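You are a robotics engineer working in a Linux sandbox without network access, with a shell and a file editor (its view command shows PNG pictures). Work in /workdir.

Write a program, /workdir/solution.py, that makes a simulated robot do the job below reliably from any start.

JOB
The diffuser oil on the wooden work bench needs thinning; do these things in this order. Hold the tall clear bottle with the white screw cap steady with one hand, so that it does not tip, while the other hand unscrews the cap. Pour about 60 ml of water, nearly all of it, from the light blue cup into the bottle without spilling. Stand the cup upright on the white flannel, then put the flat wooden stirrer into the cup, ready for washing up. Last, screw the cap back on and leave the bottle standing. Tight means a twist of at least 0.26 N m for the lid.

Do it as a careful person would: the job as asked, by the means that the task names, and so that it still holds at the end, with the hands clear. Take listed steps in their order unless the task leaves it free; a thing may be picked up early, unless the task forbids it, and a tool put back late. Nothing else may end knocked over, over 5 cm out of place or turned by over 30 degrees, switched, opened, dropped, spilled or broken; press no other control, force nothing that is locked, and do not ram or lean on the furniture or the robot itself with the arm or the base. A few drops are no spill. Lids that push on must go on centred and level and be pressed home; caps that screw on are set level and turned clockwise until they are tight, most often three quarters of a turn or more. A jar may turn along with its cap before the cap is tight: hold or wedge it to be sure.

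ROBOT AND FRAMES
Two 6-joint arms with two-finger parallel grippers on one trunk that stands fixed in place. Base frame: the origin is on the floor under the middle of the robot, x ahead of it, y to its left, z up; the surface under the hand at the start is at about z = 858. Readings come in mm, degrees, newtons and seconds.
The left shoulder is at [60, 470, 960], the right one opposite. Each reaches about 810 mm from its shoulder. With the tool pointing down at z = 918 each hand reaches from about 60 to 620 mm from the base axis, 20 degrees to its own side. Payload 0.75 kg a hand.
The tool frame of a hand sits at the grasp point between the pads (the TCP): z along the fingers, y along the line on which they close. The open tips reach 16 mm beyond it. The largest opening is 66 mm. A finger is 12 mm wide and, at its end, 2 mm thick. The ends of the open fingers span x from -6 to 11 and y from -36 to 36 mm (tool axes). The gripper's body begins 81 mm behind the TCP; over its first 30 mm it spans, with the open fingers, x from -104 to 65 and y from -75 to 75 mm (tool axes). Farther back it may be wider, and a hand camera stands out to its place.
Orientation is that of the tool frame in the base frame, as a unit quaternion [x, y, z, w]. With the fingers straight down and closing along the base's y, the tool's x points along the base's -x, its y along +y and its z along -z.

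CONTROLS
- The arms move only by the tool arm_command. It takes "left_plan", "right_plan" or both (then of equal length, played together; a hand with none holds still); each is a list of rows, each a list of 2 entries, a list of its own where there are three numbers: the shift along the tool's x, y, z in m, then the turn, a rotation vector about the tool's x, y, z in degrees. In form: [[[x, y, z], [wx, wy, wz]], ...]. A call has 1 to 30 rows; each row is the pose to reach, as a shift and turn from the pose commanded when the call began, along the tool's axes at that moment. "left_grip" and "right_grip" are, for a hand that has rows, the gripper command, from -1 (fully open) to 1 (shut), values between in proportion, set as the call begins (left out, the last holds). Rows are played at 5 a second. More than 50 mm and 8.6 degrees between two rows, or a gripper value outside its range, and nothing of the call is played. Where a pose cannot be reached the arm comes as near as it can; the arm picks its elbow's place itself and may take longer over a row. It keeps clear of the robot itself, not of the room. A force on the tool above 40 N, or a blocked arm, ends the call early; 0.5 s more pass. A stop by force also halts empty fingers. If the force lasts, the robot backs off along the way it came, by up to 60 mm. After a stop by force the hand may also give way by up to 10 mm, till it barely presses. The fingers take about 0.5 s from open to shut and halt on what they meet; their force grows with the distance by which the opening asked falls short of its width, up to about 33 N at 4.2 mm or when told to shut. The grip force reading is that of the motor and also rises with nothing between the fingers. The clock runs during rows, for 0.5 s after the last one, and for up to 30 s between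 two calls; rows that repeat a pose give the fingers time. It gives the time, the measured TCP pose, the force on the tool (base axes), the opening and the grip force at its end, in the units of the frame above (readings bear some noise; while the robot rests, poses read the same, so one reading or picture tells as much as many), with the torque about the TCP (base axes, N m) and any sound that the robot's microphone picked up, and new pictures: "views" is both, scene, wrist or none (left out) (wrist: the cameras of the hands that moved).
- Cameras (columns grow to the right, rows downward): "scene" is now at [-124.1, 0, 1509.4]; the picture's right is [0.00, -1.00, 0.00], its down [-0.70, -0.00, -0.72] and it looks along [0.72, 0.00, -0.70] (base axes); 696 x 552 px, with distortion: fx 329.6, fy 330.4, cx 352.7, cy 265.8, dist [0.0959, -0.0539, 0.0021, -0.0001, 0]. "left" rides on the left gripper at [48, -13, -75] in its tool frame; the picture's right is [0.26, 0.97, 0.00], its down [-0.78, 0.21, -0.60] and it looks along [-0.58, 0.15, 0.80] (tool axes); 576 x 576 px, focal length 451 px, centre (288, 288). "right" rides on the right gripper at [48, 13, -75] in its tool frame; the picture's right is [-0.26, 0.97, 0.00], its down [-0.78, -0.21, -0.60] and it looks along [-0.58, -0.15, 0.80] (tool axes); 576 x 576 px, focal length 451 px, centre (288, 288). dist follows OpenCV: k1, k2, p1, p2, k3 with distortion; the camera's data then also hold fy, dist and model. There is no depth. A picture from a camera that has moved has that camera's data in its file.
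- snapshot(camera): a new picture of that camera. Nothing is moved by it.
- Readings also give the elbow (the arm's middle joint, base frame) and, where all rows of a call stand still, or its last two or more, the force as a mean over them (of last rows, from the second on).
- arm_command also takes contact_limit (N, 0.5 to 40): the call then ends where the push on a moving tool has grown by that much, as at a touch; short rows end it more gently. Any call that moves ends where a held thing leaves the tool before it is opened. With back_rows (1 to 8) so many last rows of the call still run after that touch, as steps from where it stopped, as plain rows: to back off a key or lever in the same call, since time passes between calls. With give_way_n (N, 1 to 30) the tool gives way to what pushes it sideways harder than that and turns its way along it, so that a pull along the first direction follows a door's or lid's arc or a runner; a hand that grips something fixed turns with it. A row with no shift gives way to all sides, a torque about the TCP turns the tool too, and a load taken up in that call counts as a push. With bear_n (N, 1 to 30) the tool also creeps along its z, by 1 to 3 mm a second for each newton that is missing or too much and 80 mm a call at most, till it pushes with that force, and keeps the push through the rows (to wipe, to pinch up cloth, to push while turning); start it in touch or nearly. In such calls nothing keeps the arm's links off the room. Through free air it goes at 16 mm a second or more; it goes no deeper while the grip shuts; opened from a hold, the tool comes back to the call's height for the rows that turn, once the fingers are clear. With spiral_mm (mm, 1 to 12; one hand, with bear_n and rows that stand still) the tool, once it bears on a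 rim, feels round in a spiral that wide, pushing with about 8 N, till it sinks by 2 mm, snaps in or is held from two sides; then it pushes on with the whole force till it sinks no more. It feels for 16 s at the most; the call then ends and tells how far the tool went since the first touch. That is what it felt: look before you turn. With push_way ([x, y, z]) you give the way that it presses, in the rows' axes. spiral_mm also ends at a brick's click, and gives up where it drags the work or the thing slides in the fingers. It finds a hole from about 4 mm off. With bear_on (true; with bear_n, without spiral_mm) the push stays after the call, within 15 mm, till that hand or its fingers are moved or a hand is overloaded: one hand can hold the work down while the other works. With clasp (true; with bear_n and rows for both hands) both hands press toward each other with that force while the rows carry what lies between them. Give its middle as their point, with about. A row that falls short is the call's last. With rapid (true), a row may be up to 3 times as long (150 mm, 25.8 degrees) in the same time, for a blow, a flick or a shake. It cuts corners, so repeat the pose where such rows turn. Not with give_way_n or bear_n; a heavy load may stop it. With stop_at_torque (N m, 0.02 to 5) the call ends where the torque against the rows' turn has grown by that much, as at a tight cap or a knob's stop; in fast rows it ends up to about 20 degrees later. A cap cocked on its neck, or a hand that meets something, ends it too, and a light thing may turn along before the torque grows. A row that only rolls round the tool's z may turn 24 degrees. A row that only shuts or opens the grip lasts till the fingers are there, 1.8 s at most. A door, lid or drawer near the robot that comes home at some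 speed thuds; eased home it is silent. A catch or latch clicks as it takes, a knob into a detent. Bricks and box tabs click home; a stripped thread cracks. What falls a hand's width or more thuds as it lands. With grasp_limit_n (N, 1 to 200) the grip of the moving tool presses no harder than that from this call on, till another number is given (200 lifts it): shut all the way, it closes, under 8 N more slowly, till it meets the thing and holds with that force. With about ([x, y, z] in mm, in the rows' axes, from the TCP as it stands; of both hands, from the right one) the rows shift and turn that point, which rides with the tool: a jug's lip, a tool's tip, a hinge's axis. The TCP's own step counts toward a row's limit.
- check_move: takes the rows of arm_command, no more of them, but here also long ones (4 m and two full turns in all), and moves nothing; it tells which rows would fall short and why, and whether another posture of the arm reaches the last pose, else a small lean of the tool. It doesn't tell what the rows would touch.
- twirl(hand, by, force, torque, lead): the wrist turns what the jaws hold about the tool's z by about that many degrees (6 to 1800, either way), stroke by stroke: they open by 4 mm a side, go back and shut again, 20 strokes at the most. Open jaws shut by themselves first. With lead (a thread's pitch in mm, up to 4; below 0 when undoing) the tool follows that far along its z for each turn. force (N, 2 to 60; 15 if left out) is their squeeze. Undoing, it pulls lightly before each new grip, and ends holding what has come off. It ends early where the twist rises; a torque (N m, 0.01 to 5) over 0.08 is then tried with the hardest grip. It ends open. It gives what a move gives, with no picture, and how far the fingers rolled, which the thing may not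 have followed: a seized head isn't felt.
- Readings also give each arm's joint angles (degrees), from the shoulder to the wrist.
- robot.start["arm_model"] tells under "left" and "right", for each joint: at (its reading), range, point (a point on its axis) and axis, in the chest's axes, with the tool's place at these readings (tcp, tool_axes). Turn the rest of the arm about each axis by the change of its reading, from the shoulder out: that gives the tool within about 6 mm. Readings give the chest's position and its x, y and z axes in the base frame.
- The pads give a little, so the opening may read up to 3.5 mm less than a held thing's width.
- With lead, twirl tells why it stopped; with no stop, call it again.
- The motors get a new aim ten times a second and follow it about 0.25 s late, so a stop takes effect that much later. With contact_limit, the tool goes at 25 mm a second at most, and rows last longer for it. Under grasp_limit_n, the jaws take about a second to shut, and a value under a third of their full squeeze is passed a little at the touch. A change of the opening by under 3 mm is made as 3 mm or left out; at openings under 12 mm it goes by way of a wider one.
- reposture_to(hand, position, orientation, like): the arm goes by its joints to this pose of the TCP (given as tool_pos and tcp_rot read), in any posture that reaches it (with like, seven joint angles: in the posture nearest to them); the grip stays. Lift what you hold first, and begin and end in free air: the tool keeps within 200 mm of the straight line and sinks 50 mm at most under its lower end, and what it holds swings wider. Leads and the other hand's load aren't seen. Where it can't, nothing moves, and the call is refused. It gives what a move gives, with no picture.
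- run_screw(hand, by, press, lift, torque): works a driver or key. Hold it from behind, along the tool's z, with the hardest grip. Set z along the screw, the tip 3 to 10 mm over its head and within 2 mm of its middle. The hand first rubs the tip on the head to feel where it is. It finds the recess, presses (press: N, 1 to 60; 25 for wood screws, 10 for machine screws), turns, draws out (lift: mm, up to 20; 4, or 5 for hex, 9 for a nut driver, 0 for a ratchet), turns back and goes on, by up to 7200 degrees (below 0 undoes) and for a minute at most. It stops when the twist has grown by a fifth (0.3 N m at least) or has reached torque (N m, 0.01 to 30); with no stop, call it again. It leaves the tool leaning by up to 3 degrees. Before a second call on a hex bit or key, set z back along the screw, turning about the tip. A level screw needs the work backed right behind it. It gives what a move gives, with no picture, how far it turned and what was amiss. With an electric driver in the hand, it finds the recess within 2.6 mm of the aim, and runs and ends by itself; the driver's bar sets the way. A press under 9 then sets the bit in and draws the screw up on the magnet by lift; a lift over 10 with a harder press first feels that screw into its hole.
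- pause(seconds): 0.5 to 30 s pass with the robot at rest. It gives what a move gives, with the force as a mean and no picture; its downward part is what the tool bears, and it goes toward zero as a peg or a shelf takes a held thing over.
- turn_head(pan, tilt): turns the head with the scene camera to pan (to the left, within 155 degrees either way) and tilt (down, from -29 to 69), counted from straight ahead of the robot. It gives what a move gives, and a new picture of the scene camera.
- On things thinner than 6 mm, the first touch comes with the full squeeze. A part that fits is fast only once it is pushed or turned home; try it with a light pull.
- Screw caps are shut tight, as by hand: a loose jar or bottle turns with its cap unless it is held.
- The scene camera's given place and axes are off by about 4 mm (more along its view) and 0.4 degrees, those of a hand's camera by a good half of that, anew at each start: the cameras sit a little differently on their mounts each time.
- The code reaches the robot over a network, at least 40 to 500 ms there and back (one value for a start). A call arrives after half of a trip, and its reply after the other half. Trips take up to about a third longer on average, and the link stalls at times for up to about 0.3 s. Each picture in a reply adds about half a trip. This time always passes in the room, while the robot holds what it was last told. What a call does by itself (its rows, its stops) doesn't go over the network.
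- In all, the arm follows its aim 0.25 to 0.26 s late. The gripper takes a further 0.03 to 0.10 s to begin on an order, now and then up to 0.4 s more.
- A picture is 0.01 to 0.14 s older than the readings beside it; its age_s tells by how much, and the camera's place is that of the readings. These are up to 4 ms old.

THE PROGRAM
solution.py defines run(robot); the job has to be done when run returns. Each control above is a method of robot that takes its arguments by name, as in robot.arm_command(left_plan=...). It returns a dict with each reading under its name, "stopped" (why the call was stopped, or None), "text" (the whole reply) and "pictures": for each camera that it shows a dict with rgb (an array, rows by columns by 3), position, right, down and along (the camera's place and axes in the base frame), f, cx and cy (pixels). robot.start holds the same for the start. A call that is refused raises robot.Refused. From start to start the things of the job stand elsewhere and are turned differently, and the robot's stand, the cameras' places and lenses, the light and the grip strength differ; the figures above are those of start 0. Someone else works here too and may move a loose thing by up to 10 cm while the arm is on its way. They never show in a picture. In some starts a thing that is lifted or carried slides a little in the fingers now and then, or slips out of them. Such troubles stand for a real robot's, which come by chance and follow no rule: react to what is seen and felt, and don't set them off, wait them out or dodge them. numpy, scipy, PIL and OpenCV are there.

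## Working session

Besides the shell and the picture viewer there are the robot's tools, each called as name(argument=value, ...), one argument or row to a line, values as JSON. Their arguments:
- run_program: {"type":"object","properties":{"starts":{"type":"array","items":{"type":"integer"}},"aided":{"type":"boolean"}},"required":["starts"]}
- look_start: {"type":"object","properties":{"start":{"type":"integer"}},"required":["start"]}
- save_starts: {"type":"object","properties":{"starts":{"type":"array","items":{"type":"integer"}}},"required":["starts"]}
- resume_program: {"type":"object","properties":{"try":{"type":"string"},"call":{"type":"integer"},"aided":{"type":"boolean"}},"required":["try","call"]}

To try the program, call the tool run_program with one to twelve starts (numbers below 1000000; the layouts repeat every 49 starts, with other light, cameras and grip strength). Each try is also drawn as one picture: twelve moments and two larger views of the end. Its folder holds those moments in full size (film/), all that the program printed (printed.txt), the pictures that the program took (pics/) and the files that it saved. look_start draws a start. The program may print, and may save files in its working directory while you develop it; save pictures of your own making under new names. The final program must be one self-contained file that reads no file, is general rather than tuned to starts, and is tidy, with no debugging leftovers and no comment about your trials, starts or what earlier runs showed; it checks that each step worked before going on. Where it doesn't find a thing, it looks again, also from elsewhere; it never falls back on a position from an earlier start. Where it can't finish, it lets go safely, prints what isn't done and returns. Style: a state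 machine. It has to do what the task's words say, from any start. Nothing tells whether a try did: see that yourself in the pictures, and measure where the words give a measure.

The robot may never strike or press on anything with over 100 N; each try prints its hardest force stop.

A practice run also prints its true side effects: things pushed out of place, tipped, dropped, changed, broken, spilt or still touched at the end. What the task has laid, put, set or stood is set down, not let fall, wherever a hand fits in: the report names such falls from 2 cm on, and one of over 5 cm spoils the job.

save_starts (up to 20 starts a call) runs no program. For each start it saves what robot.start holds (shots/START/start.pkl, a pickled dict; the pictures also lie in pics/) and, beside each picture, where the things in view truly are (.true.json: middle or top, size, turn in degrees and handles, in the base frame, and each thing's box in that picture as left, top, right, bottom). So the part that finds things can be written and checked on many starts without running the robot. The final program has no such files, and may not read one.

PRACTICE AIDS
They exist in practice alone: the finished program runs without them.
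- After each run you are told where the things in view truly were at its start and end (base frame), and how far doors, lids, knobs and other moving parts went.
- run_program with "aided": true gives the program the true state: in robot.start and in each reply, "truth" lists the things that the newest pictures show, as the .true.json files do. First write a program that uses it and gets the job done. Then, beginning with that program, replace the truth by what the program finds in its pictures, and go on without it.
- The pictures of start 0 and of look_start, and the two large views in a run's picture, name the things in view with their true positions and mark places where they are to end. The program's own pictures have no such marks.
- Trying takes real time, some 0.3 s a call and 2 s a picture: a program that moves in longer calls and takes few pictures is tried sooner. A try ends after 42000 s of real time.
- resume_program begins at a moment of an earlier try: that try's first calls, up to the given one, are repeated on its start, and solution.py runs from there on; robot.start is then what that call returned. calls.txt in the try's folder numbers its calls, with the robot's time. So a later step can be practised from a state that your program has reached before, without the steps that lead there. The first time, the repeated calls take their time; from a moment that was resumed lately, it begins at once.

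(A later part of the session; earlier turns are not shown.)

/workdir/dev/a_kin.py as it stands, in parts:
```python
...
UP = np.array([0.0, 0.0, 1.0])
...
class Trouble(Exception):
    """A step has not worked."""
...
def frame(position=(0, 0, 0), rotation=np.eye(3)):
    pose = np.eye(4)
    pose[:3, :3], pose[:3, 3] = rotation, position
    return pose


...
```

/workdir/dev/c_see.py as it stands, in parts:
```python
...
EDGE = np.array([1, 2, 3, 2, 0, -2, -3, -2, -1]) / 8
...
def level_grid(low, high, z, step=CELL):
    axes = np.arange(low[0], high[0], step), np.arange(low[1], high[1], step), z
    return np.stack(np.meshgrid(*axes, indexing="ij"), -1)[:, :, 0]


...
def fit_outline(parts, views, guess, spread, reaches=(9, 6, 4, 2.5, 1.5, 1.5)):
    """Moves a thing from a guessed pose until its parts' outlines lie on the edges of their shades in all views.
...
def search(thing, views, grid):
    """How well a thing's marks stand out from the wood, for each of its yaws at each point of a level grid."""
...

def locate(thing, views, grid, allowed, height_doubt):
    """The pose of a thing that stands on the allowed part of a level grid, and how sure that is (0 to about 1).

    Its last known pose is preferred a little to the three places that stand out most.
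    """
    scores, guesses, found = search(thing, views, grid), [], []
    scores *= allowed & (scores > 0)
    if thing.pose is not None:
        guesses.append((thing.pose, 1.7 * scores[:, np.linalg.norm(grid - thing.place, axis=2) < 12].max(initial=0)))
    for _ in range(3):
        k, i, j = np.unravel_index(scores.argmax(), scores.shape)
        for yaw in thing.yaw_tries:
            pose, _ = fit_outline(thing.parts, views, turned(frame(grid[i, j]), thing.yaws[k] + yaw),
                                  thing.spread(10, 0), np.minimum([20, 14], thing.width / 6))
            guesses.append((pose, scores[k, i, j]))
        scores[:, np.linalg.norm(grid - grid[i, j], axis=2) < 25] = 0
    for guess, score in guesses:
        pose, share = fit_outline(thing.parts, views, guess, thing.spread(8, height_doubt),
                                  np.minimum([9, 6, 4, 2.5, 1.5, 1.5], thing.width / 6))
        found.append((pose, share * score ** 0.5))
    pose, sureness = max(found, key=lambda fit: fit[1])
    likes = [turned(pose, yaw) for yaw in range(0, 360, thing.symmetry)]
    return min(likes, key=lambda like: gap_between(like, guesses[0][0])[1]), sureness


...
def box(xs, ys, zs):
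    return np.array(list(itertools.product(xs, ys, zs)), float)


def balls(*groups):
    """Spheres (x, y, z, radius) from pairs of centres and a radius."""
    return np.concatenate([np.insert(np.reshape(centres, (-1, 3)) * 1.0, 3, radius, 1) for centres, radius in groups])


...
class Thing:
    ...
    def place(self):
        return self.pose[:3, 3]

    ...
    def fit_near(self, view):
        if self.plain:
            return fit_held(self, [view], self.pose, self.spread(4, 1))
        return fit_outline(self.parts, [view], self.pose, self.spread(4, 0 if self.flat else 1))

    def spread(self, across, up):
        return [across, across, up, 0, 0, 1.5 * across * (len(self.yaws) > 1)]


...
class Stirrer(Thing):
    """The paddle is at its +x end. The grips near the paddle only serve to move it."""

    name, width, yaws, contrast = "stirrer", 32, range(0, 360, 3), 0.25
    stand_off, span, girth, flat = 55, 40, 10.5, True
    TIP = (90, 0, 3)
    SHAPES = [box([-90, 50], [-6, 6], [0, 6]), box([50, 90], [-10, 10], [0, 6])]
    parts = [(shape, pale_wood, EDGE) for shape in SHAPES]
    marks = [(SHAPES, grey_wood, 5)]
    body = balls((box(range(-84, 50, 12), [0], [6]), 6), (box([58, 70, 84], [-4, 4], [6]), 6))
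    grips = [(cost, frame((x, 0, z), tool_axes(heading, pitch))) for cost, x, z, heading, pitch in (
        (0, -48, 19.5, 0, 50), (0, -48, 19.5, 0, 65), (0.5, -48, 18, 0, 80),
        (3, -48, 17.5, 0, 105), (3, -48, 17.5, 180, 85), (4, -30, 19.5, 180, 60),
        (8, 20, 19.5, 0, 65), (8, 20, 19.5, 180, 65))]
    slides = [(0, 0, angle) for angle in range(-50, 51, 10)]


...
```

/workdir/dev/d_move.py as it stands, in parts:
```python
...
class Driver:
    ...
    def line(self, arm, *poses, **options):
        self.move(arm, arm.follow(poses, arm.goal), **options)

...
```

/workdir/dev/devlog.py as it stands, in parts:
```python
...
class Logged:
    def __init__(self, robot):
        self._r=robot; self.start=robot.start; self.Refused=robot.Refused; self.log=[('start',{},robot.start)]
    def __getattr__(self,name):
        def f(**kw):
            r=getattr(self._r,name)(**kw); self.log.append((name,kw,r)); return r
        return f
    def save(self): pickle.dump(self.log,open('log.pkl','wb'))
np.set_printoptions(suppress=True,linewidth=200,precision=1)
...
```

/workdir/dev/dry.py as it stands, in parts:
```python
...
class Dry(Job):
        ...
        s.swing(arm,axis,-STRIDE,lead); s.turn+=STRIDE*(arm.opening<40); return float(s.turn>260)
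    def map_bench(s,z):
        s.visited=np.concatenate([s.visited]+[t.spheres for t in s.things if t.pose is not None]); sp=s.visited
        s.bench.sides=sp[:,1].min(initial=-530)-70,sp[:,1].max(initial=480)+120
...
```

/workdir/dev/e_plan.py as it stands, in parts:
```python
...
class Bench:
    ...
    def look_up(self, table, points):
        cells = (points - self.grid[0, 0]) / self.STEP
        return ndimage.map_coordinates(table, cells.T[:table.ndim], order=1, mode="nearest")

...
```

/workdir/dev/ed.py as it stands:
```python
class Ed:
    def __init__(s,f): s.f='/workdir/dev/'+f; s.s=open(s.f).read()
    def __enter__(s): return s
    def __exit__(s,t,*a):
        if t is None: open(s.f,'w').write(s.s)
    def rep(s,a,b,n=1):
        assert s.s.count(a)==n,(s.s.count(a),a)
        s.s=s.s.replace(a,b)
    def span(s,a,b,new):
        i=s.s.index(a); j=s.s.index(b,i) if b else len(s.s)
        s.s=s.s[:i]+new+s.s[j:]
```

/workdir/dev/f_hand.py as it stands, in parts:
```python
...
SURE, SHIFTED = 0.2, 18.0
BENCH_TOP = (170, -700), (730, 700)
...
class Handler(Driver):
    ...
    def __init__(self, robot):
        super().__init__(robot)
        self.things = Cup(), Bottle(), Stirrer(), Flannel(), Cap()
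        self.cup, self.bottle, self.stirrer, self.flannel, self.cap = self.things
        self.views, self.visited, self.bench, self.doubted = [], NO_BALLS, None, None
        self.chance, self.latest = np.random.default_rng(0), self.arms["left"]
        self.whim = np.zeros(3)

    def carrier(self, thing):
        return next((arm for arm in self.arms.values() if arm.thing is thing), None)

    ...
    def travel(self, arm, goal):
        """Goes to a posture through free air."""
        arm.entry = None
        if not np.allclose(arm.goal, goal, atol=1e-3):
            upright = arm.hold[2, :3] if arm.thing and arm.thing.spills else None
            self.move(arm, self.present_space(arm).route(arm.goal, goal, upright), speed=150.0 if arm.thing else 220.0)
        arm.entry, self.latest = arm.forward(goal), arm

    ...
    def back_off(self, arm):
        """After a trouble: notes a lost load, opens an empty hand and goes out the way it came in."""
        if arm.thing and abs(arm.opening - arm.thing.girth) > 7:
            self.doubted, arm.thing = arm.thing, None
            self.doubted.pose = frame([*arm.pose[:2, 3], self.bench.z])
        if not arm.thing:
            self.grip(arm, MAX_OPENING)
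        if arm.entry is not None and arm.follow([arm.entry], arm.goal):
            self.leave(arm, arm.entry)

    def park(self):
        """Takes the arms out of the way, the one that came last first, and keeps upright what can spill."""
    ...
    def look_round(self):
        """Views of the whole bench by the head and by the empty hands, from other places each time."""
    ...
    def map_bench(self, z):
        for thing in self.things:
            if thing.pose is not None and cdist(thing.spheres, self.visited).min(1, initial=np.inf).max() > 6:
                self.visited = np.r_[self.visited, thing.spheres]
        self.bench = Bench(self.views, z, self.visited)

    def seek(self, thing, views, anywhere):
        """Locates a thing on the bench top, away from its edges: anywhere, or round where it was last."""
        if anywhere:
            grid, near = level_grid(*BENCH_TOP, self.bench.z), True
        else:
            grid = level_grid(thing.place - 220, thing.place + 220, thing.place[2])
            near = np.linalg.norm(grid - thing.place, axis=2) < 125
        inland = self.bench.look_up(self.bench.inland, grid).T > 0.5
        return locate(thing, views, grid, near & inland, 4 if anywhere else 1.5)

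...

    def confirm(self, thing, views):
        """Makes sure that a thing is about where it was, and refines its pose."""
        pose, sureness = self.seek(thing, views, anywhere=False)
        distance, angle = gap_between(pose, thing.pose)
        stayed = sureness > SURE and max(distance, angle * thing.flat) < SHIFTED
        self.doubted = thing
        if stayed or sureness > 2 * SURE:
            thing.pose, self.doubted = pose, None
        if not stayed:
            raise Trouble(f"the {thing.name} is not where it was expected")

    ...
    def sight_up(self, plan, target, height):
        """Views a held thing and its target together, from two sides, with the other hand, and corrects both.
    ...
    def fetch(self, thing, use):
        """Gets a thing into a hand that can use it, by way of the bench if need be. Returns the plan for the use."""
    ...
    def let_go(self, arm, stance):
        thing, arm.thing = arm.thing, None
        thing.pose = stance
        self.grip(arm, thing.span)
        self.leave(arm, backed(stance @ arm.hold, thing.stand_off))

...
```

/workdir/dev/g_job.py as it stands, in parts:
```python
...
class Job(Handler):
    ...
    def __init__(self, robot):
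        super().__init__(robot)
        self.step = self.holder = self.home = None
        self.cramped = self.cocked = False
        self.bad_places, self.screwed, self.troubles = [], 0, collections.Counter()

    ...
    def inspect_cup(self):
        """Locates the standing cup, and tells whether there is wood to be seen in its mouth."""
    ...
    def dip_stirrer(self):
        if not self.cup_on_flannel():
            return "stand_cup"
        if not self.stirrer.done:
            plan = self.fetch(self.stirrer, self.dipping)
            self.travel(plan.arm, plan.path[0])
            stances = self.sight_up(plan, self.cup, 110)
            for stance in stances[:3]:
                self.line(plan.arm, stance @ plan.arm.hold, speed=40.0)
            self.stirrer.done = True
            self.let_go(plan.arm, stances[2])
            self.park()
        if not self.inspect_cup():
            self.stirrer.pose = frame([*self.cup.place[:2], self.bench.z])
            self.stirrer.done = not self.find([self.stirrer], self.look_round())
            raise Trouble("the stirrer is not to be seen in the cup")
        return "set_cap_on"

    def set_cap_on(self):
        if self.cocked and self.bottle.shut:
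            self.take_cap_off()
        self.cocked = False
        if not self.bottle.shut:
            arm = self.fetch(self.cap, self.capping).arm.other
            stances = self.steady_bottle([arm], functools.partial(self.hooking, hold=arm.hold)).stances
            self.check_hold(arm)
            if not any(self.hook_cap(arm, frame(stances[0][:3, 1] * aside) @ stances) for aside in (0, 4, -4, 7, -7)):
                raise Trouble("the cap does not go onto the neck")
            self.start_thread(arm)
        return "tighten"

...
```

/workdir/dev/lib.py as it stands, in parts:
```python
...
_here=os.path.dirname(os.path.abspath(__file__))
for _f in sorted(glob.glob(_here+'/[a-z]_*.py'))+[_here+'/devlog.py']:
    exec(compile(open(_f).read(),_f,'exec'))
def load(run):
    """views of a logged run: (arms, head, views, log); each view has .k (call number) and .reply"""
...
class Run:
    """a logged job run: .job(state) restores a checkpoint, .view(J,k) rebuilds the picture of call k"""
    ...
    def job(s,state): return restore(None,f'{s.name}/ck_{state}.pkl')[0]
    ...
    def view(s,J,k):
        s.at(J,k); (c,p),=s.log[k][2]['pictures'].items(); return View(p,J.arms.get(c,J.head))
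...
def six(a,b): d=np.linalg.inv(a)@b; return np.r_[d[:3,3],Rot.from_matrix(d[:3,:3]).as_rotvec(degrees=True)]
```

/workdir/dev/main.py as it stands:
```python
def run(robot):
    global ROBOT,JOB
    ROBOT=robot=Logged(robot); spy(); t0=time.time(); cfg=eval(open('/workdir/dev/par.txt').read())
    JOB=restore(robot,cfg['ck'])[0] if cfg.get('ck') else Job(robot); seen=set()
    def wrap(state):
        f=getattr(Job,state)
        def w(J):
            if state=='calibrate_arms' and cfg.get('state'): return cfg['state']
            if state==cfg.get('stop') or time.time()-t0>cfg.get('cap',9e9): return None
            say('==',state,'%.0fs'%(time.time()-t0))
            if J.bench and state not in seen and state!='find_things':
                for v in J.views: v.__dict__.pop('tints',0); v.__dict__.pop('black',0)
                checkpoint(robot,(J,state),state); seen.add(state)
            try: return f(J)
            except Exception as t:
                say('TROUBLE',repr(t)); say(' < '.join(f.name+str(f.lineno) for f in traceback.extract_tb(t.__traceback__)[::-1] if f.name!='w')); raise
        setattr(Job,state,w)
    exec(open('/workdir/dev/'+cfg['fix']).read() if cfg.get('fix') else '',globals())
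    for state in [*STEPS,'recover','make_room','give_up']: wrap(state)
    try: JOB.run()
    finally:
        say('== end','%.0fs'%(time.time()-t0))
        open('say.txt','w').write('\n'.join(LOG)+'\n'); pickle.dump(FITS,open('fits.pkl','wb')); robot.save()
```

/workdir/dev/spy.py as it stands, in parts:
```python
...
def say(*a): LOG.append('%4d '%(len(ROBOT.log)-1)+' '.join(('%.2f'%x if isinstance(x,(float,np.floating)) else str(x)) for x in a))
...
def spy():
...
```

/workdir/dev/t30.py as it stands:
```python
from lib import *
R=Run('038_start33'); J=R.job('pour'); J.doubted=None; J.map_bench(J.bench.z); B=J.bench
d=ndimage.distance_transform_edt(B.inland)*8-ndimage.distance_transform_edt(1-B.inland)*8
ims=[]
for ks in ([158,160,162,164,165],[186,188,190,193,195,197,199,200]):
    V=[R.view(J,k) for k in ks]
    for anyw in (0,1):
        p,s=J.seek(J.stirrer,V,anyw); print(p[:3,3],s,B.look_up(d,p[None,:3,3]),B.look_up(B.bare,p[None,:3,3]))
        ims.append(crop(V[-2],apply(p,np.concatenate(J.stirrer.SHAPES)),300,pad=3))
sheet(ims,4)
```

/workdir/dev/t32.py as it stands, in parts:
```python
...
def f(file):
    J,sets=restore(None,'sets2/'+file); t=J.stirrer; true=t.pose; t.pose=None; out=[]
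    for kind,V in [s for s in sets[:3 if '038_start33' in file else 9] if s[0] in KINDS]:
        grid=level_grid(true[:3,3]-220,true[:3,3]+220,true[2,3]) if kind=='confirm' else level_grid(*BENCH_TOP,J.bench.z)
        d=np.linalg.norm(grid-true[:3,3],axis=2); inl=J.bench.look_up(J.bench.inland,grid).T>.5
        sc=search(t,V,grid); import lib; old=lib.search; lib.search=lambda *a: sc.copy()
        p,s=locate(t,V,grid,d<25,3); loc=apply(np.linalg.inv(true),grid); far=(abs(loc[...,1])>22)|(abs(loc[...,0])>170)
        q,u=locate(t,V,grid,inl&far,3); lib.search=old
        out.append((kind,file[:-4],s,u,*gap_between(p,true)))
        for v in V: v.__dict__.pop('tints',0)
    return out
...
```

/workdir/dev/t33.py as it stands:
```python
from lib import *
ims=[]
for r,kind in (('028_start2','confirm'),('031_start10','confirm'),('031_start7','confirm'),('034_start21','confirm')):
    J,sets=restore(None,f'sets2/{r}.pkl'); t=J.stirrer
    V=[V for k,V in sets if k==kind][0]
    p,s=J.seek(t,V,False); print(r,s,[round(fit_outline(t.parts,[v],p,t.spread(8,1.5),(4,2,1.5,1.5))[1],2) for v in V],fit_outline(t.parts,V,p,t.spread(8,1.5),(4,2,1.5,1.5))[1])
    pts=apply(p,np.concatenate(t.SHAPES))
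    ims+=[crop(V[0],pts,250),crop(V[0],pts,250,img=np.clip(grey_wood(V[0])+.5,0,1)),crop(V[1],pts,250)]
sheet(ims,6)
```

View /workdir/m.png

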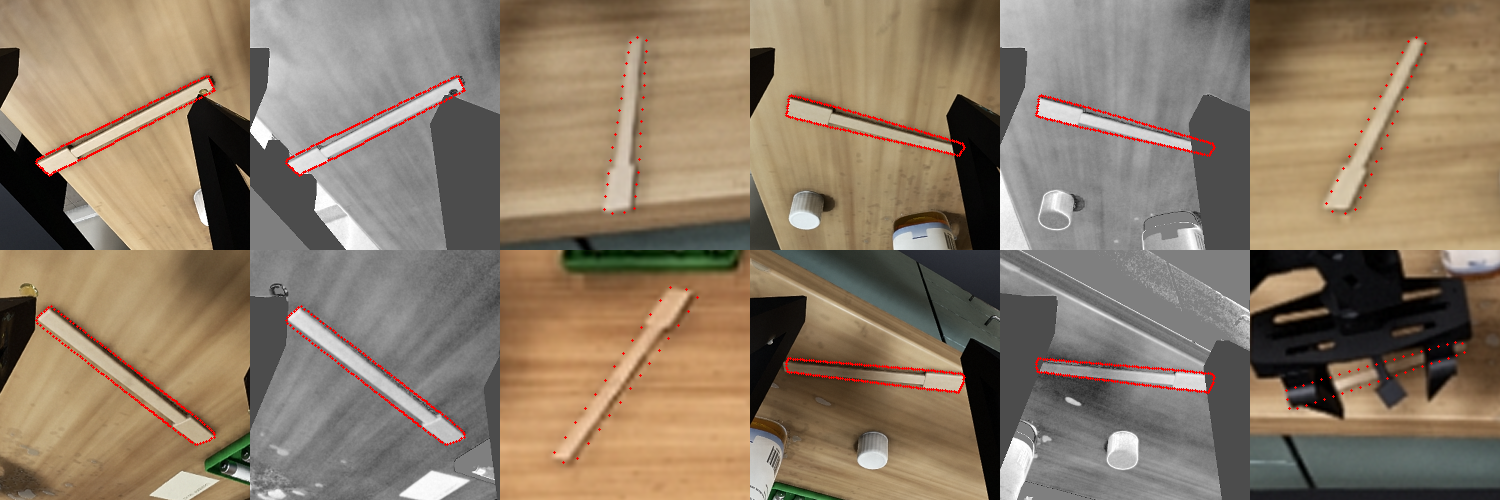

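```bash
cd /workdir/dev; time K=confirm python t32.py "Stirrer.parts=[(s*[1,1,.5]+[0,0,3],pale_wood,EDGE) for s in Stirrer.SHAPES]" "Stirrer.parts=[(s*[1,1,.2]+[0,0,4.5],pale_wood,EDGE) for s in Stirrer.SHAPES]" "Stirrer.parts=[(s*[1,.92,.5]+[0,0,3],pale_wood,EDGE) for s in Stirrer.SHAPES]"; K=round,scene python t32.py "Stirrer.parts=[(s*[1,1,.2]+[0,0,4.5],pale_wood,EDGE) for s in Stirrer.SHAPES]"
```

```text
Stirrer.parts=[(s*[1,1,.5]+[0,0,3],pale_wood,EDGE) for s in Stirrer.SHAPES]
  confirm  32 true [67.2 79.1 91. ] false [29.9 44.6 54.8] ratio [35.7 49.2 70.7] dist [ 2.3  5.1 12.2] flips 0
  worst [('confirm', '034_start21', 0.7, 0.5, 9), ('confirm', '038_start32', 0.8, 0.55, 2), ('confirm', '028_start6', 0.94, 0.51, 2), ('confirm', '034_start27', 0.9, 0.45, 1), ('confirm', '031_start8', 0.92, 0.44, 4)]
Stirrer.parts=[(s*[1,1,.2]+[0,0,4.5],pale_wood,EDGE) for s in Stirrer.SHAPES]
  confirm  32 true [78.1 86.1 93.7] false [29.2 46.8 52.4] ratio [32.8 49.6 62.7] dist [1.8 4.4 8.9] flips 0
  worst [('confirm', '038_start32', 0.82, 0.51, 1), ('confirm', '034_start21', 0.78, 0.48, 5), ('confirm', '028_start6', 0.95, 0.52, 1), ('confirm', '031_start16', 0.95, 0.47, 2), ('confirm', '032_start13', 0.88, 0.43, 3)]
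Stirrer.parts=[(s*[1,.92,.5]+[0,0,3],pale_wood,EDGE) for s in Stirrer.SHAPES]
  confirm  32 true [78.3 86.9 93.1] false [29.4 45.5 53.9] ratio [31.7 48.9 65.2] dist [1.8 4.4 7.9] flips 0
  worst [('confirm', '038_start32', 0.83, 0.54, 1), ('confirm', '034_start21', 0.78, 0.5, 6), ('confirm', '028_start6', 0.96, 0.52, 1), ('confirm', '031_start8', 0.93, 0.46, 1), ('confirm', '031_start16', 0.95, 0.46, 2)]
Stirrer.parts=[(s*[1,1,.2]+[0,0,4.5],pale_wood,EDGE) for s in Stirrer.SHAPES]
  round    29 true [50.7 66.9 86. ] false [34.7 47.2 80.6] ratio [ 42.4  56.1 154.9] dist [ 1.7  3.3 30.7] flips 0
  scene    41 true [89.6 91.7 94.4] false [59.8 65.1 69.3] ratio [63.7 69.7 72.4] dist [1.3 2.7 4.6] flips 0
  worst [('round', '028_start17', 0.51, 0.78, 31), ('round', '028_start17', 0.65, 0.81, 16), ('scene', '034_start21', 0.9, 0.65, 1), ('scene', '034_start20', 0.97, 0.69, 2), ('scene', '028_start6', 0.95, 0.66, 1)]
real	0m43.530s
user	1m19.895s
sys	0m2.555s
```

```bash
cd /workdir/dev; python - <<'E'
from ed import Ed
with Ed('c_see.py') as e:
    e.span('    SHAPES = [box([-90, 50]','    body = balls((box(range(-84','''    shapes = [box([-90, 50], [-6, 6], [0, 6]), box([50, 90], [-10, 10], [0, 6])]
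    parts = [(shape * [1, 0.95, 0.35] + UP * 3.9, pale_wood, EDGE) for shape in shapes]
    marks = [(shapes, grey_wood, 5)]
''')
    e.rep('"""The paddle is at its +x end. The grips near the paddle only serve to move it."""','"""The paddle is at its +x end, and only the top looks pale. The grips near the paddle only serve to move it."""')
    e.span('def locate(','    for _ in range(3):','''def locate(thing, views, grid, allowed, expected=None):
    """The pose of a thing that stands on the allowed part of a level grid, and how sure that is (0 to about 1).

    A pose where it is expected is preferred to the three places that stand out most.
    """
    scores, guesses, found = search(thing, views, grid), [], []
    scores *= allowed & (scores > 0)
    if expected is not None:
        guesses.append((expected, 2 * scores[:, np.linalg.norm(grid - expected[:3, 3], axis=2) < 12].max(initial=0)))
''')
    e.rep("thing.spread(8, height_doubt),","thing.spread(8, 4 if expected is None else 1.5),")
with Ed('f_hand.py') as e:
    e.span('    def seek(self','    def confirm','''    def seek(self, thing, views, anywhere=False):
        """Locates a thing on the bench top, away from its edges: round where it was last, or anywhere."""
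        if anywhere:
            grid, near = level_grid(*BENCH_TOP, self.bench.z), True
        else:
            grid = level_grid(thing.place - 220, thing.place + 220, thing.place[2])
            near = np.linalg.norm(grid - thing.place, axis=2) < 125
        inland = self.bench.look_up(self.bench.inland, grid).T > 0.5
        return locate(thing, views, grid, near & inland, None if anywhere else thing.pose)

    def find(self, things, views):
        """Locates things. Only those not seen yet and the one that has been `missed` may be far off."""
        for thing in things:
            pose, sureness = self.seek(thing, views, thing.pose is None or thing is self.missed)
            if sureness > SURE:
                thing.pose = pose

    def find_again(self):
        """Locates anew whatever lies on the bench and is still needed."""
        self.find([thing for thing in self.things if thing.pose is not None and not thing.done], self.look_round())
        self.map_bench(self.bench.z)

    def lose(self, thing, place):
        """Notes that a thing has fallen to the bench somewhere round a place."""
        self.missed, thing.pose, thing.done = thing, frame([*place[:2], self.bench.z]), False

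''')
    e.rep("self.seek(thing, views, anywhere=False)\n        distance","self.seek(thing, views)\n        distance")
    e.rep('''            self.doubted, arm.thing = arm.thing, None
            self.doubted.pose = frame([*arm.pose[:2, 3], self.bench.z])
''','''            self.lose(arm.thing, arm.pose[:3, 3])
            arm.thing = None
''')
    e.s=e.s.replace('self.doubted','self.missed')
with Ed('g_job.py') as e:
    e.span('        if not self.stirrer.done:','    def set_cap_on','''        if self.dipped is not None and not self.carrier(self.stirrer):
            if self.inspect_cup():
                self.stirrer.pose, self.stirrer.done = self.dipped, True
                return "set_cap_on"
            if self.stirrer.done:
                self.lose(self.stirrer, self.cup.place)
                raise Trouble("the stirrer is not to be seen in the cup")
        plan = self.fetch(self.stirrer, self.dipping)
        self.travel(plan.arm, plan.path[0])
        stances = self.sight_up(plan, self.cup, 110)
        for stance in stances[:3]:
            self.line(plan.arm, stance @ plan.arm.hold, speed=40.0)
        self.dipped, self.stirrer.done = stances[2], True
        self.let_go(plan.arm, self.dipped)
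        self.park()
        return "dip_stirrer"

''')
    e.rep("self.step = self.holder = self.home = None","self.step = self.holder = self.home = self.dipped = None")
E
sed -i 's/\.SHAPES/.shapes/g' t30.py t32.py t33.py; sed -i 's/d<25,3)/d<25)/; s/inl&far,3)/inl\&far)/' t32.py; sed -i 's/doubted/missed/' t30.py; python t30.py; cat > t34.py <<'E'
from lib import *
old=[(s,pale_wood,EDGE) for s in Stirrer.shapes]; A=[]
for r in sorted(os.listdir('../runs')):
    if not '030'<r<'1' or not os.path.exists(f'../runs/{r}/ck_dip_stirrer.pkl') or not os.path.exists(f'../runs/{r}/log.pkl'): continue
    R=Run(r); J=R.job('dip_stirrer'); J.map_bench(J.bench.z); L=[l.split() for l in open(f'../runs/{r}/say.txt')]; t=J.stirrer
    for i,w in enumerate(L):
        if w[1:3]==['locate','stirrer'] and L[i+1][1]==L[i+2][1]=='fit_near':
            k=int(w[0]); t.pose,s=J.seek(t,[R.view(J,k-1),R.view(J,k)]); row=[s*100,t.place[2]-J.bench.z]
            for m in L[i+1:i+3]:
                v=R.view(J,int(m[0])); q,u=fit_outline(old,[v],t.pose,t.spread(4,0)); p,s=t.fit_near(v); row+=[*six(t.pose,p)[[0,1,5]],s*100,u*100]; t.pose=p
            A.append(row+[*six(p,q)[[0,1,5]]]); break
print(len(A)); print(np.percentile(A,[0,10,50,90,100],axis=0))
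E
python t34.py
```

```text
[410.1 314.8 858.4] 0.5628247667527008 [47.5] [70.1]
[663.6 536.5 860. ] 0.4643723605251112 [0.8] [-3.6]
[409.3 311.8 860. ] 0.35294663298754714 [46.] [69.3]
[327.6 676.1 859.5] 0.5534776395361405 [-5.1] [15.3]
32
[[ 89.5  -2.   -6.3  -1.5  -0.4  88.1  74.2  -0.8  -0.9  -0.3  83.3  69.3  -0.6  -0.3  -0.2]
 [123.7  -1.5  -1.1  -0.5  -0.3  89.5  86.8  -0.4  -0.4  -0.1  86.8  83.   -0.5  -0.2  -0.2]
 [132.   -0.5   0.3  -0.1  -0.   92.8  90.2   0.5   0.1   0.   91.1  89.5   0.1   0.1   0. ]
 [135.9   0.8   2.1   1.7   0.2  97.7  99.9   1.9   0.4   0.2  99.   99.2   1.1   0.3   0.1]
 [139.2   1.2   2.5   3.3   0.5 100.  100.    5.8   0.6   0.3 100.  100.    1.8   0.3   0.2]]
```

```bash
cd /workdir/dev; python - <<'E'
from ed import Ed
with Ed('devlog.py') as e:
    e.rep("self.log=[('start',{},robot.start)]","self.log=[]; self._f=open('log.seq','wb'); self._add('start',{},robot.start)\n    def _add(self,name,kw,r):\n        pickle.dump((name,kw,r),self._f); self._f.flush(); self.log.append((name,None,{**r,'pictures':{}}))")
    e.rep("self.log.append((name,kw,r)); return r","self._add(name,kw,r); return r")
    e.rep("def save(self): pickle.dump(self.log,open('log.pkl','wb'))","def save(self): self._f.close()")
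with Ed('main.py') as e:
    e.rep("eval(open('/workdir/dev/par.txt').read())","CFG")
    e.rep("say('== end','%.0fs'%(time.time()-t0))","import resource; say('== end','%.0fs'%(time.time()-t0),resource.getrusage(0).ru_maxrss//1000,'MB')")
E
cat > mk.sh <<'E'
#!/bin/bash
cd /workdir/dev; (cat [a-z]_*.py devlog.py spy.py $1; echo "CFG=$(cat par.txt)") > ../solution.py
E
cat > seq.py <<'E'
import glob,pickle,os
for f in glob.glob('/workdir/runs/*/log.seq'):
    L=[]
    with open(f,'rb') as h:
        try:
            while 1: L.append(pickle.load(h))
        except Exception: pass
    pickle.dump(L,open(f[:-3]+'pkl','wb')); os.remove(f)
E
echo "{}" > par.txt; sed -i 's/def map_bench(s,z):/def find(s,T,V): pass\n    def map_bench(s,z):/' dry.py; (python dry.py "[0]" > /tmp/d0.txt &  python dry.py "[1]" > /tmp/d1.txt; wait); cut -c1-4 /tmp/d0.txt /tmp/d1.txt | sort | uniq -c; grep -h -v ^ok /tmp/d0.txt /tmp/d1.txt | cut -c1-260; free -m; df -h /workdir /tmp | cat; cat /sys/fs/cgroup/memory.max
```

```text
      1 FAIL
     33 ok  
      2 trbl
trbl  7/1  22s sim458 r:bot mv-bot slide l:cup mv-fla slide r:cup mv-sti l:sti [dip_stirrer: there is no place to put put_aside<fetch] l:bot slide l:sti slide r:sti mv-cap l:cap r:cap slide l:bot d116
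trbl 16/1  50s sim567 l:bot r:bot slide l:cup mv-fla [stand_cup: there is no place to put put_aside<fetch] slide l:bot l:cup [*] l:bot slide slide l:cup r:cup slide l:sti [set_cap_on: no hand can take the cap fetch] l:bot l:cap r:bot d129
FAIL 19/1 112s sim540 mv-bot r:bot l:bot mv-bot r:cup mv-sti [dip_stirrer: the stirrer is out of re surround<pick<fetch] r:bot slide [*] l:bot [*] l:bot [*] l:bot [*] l:bot [*] l:bot [*] l:bot [*] d510
               total        used        free      shared  buff/cache   available
Mem:            3984         372        3122          13         725        3612
Swap:              0           0           0
Filesystem      Size  Used Avail Use% Mounted on
/dev/vda        252G   21G   61G  26% /
/dev/vda        252G   21G   61G  26% /cat: /sys/fs/cgroup/memory.max: No such file or directory
```

```bash
cd /workdir/dev; ./mk.sh main.py; python -c "import ast;ast.parse(open('/workdir/solution.py').read())"; tail -2 ../solution.py | cut -c1-150
```

```text
        open('say.txt','w').write('\n'.join(LOG)+'\n'); pickle.dump(FITS,open('fits.pkl','wb')); robot.save()
CFG={}
```

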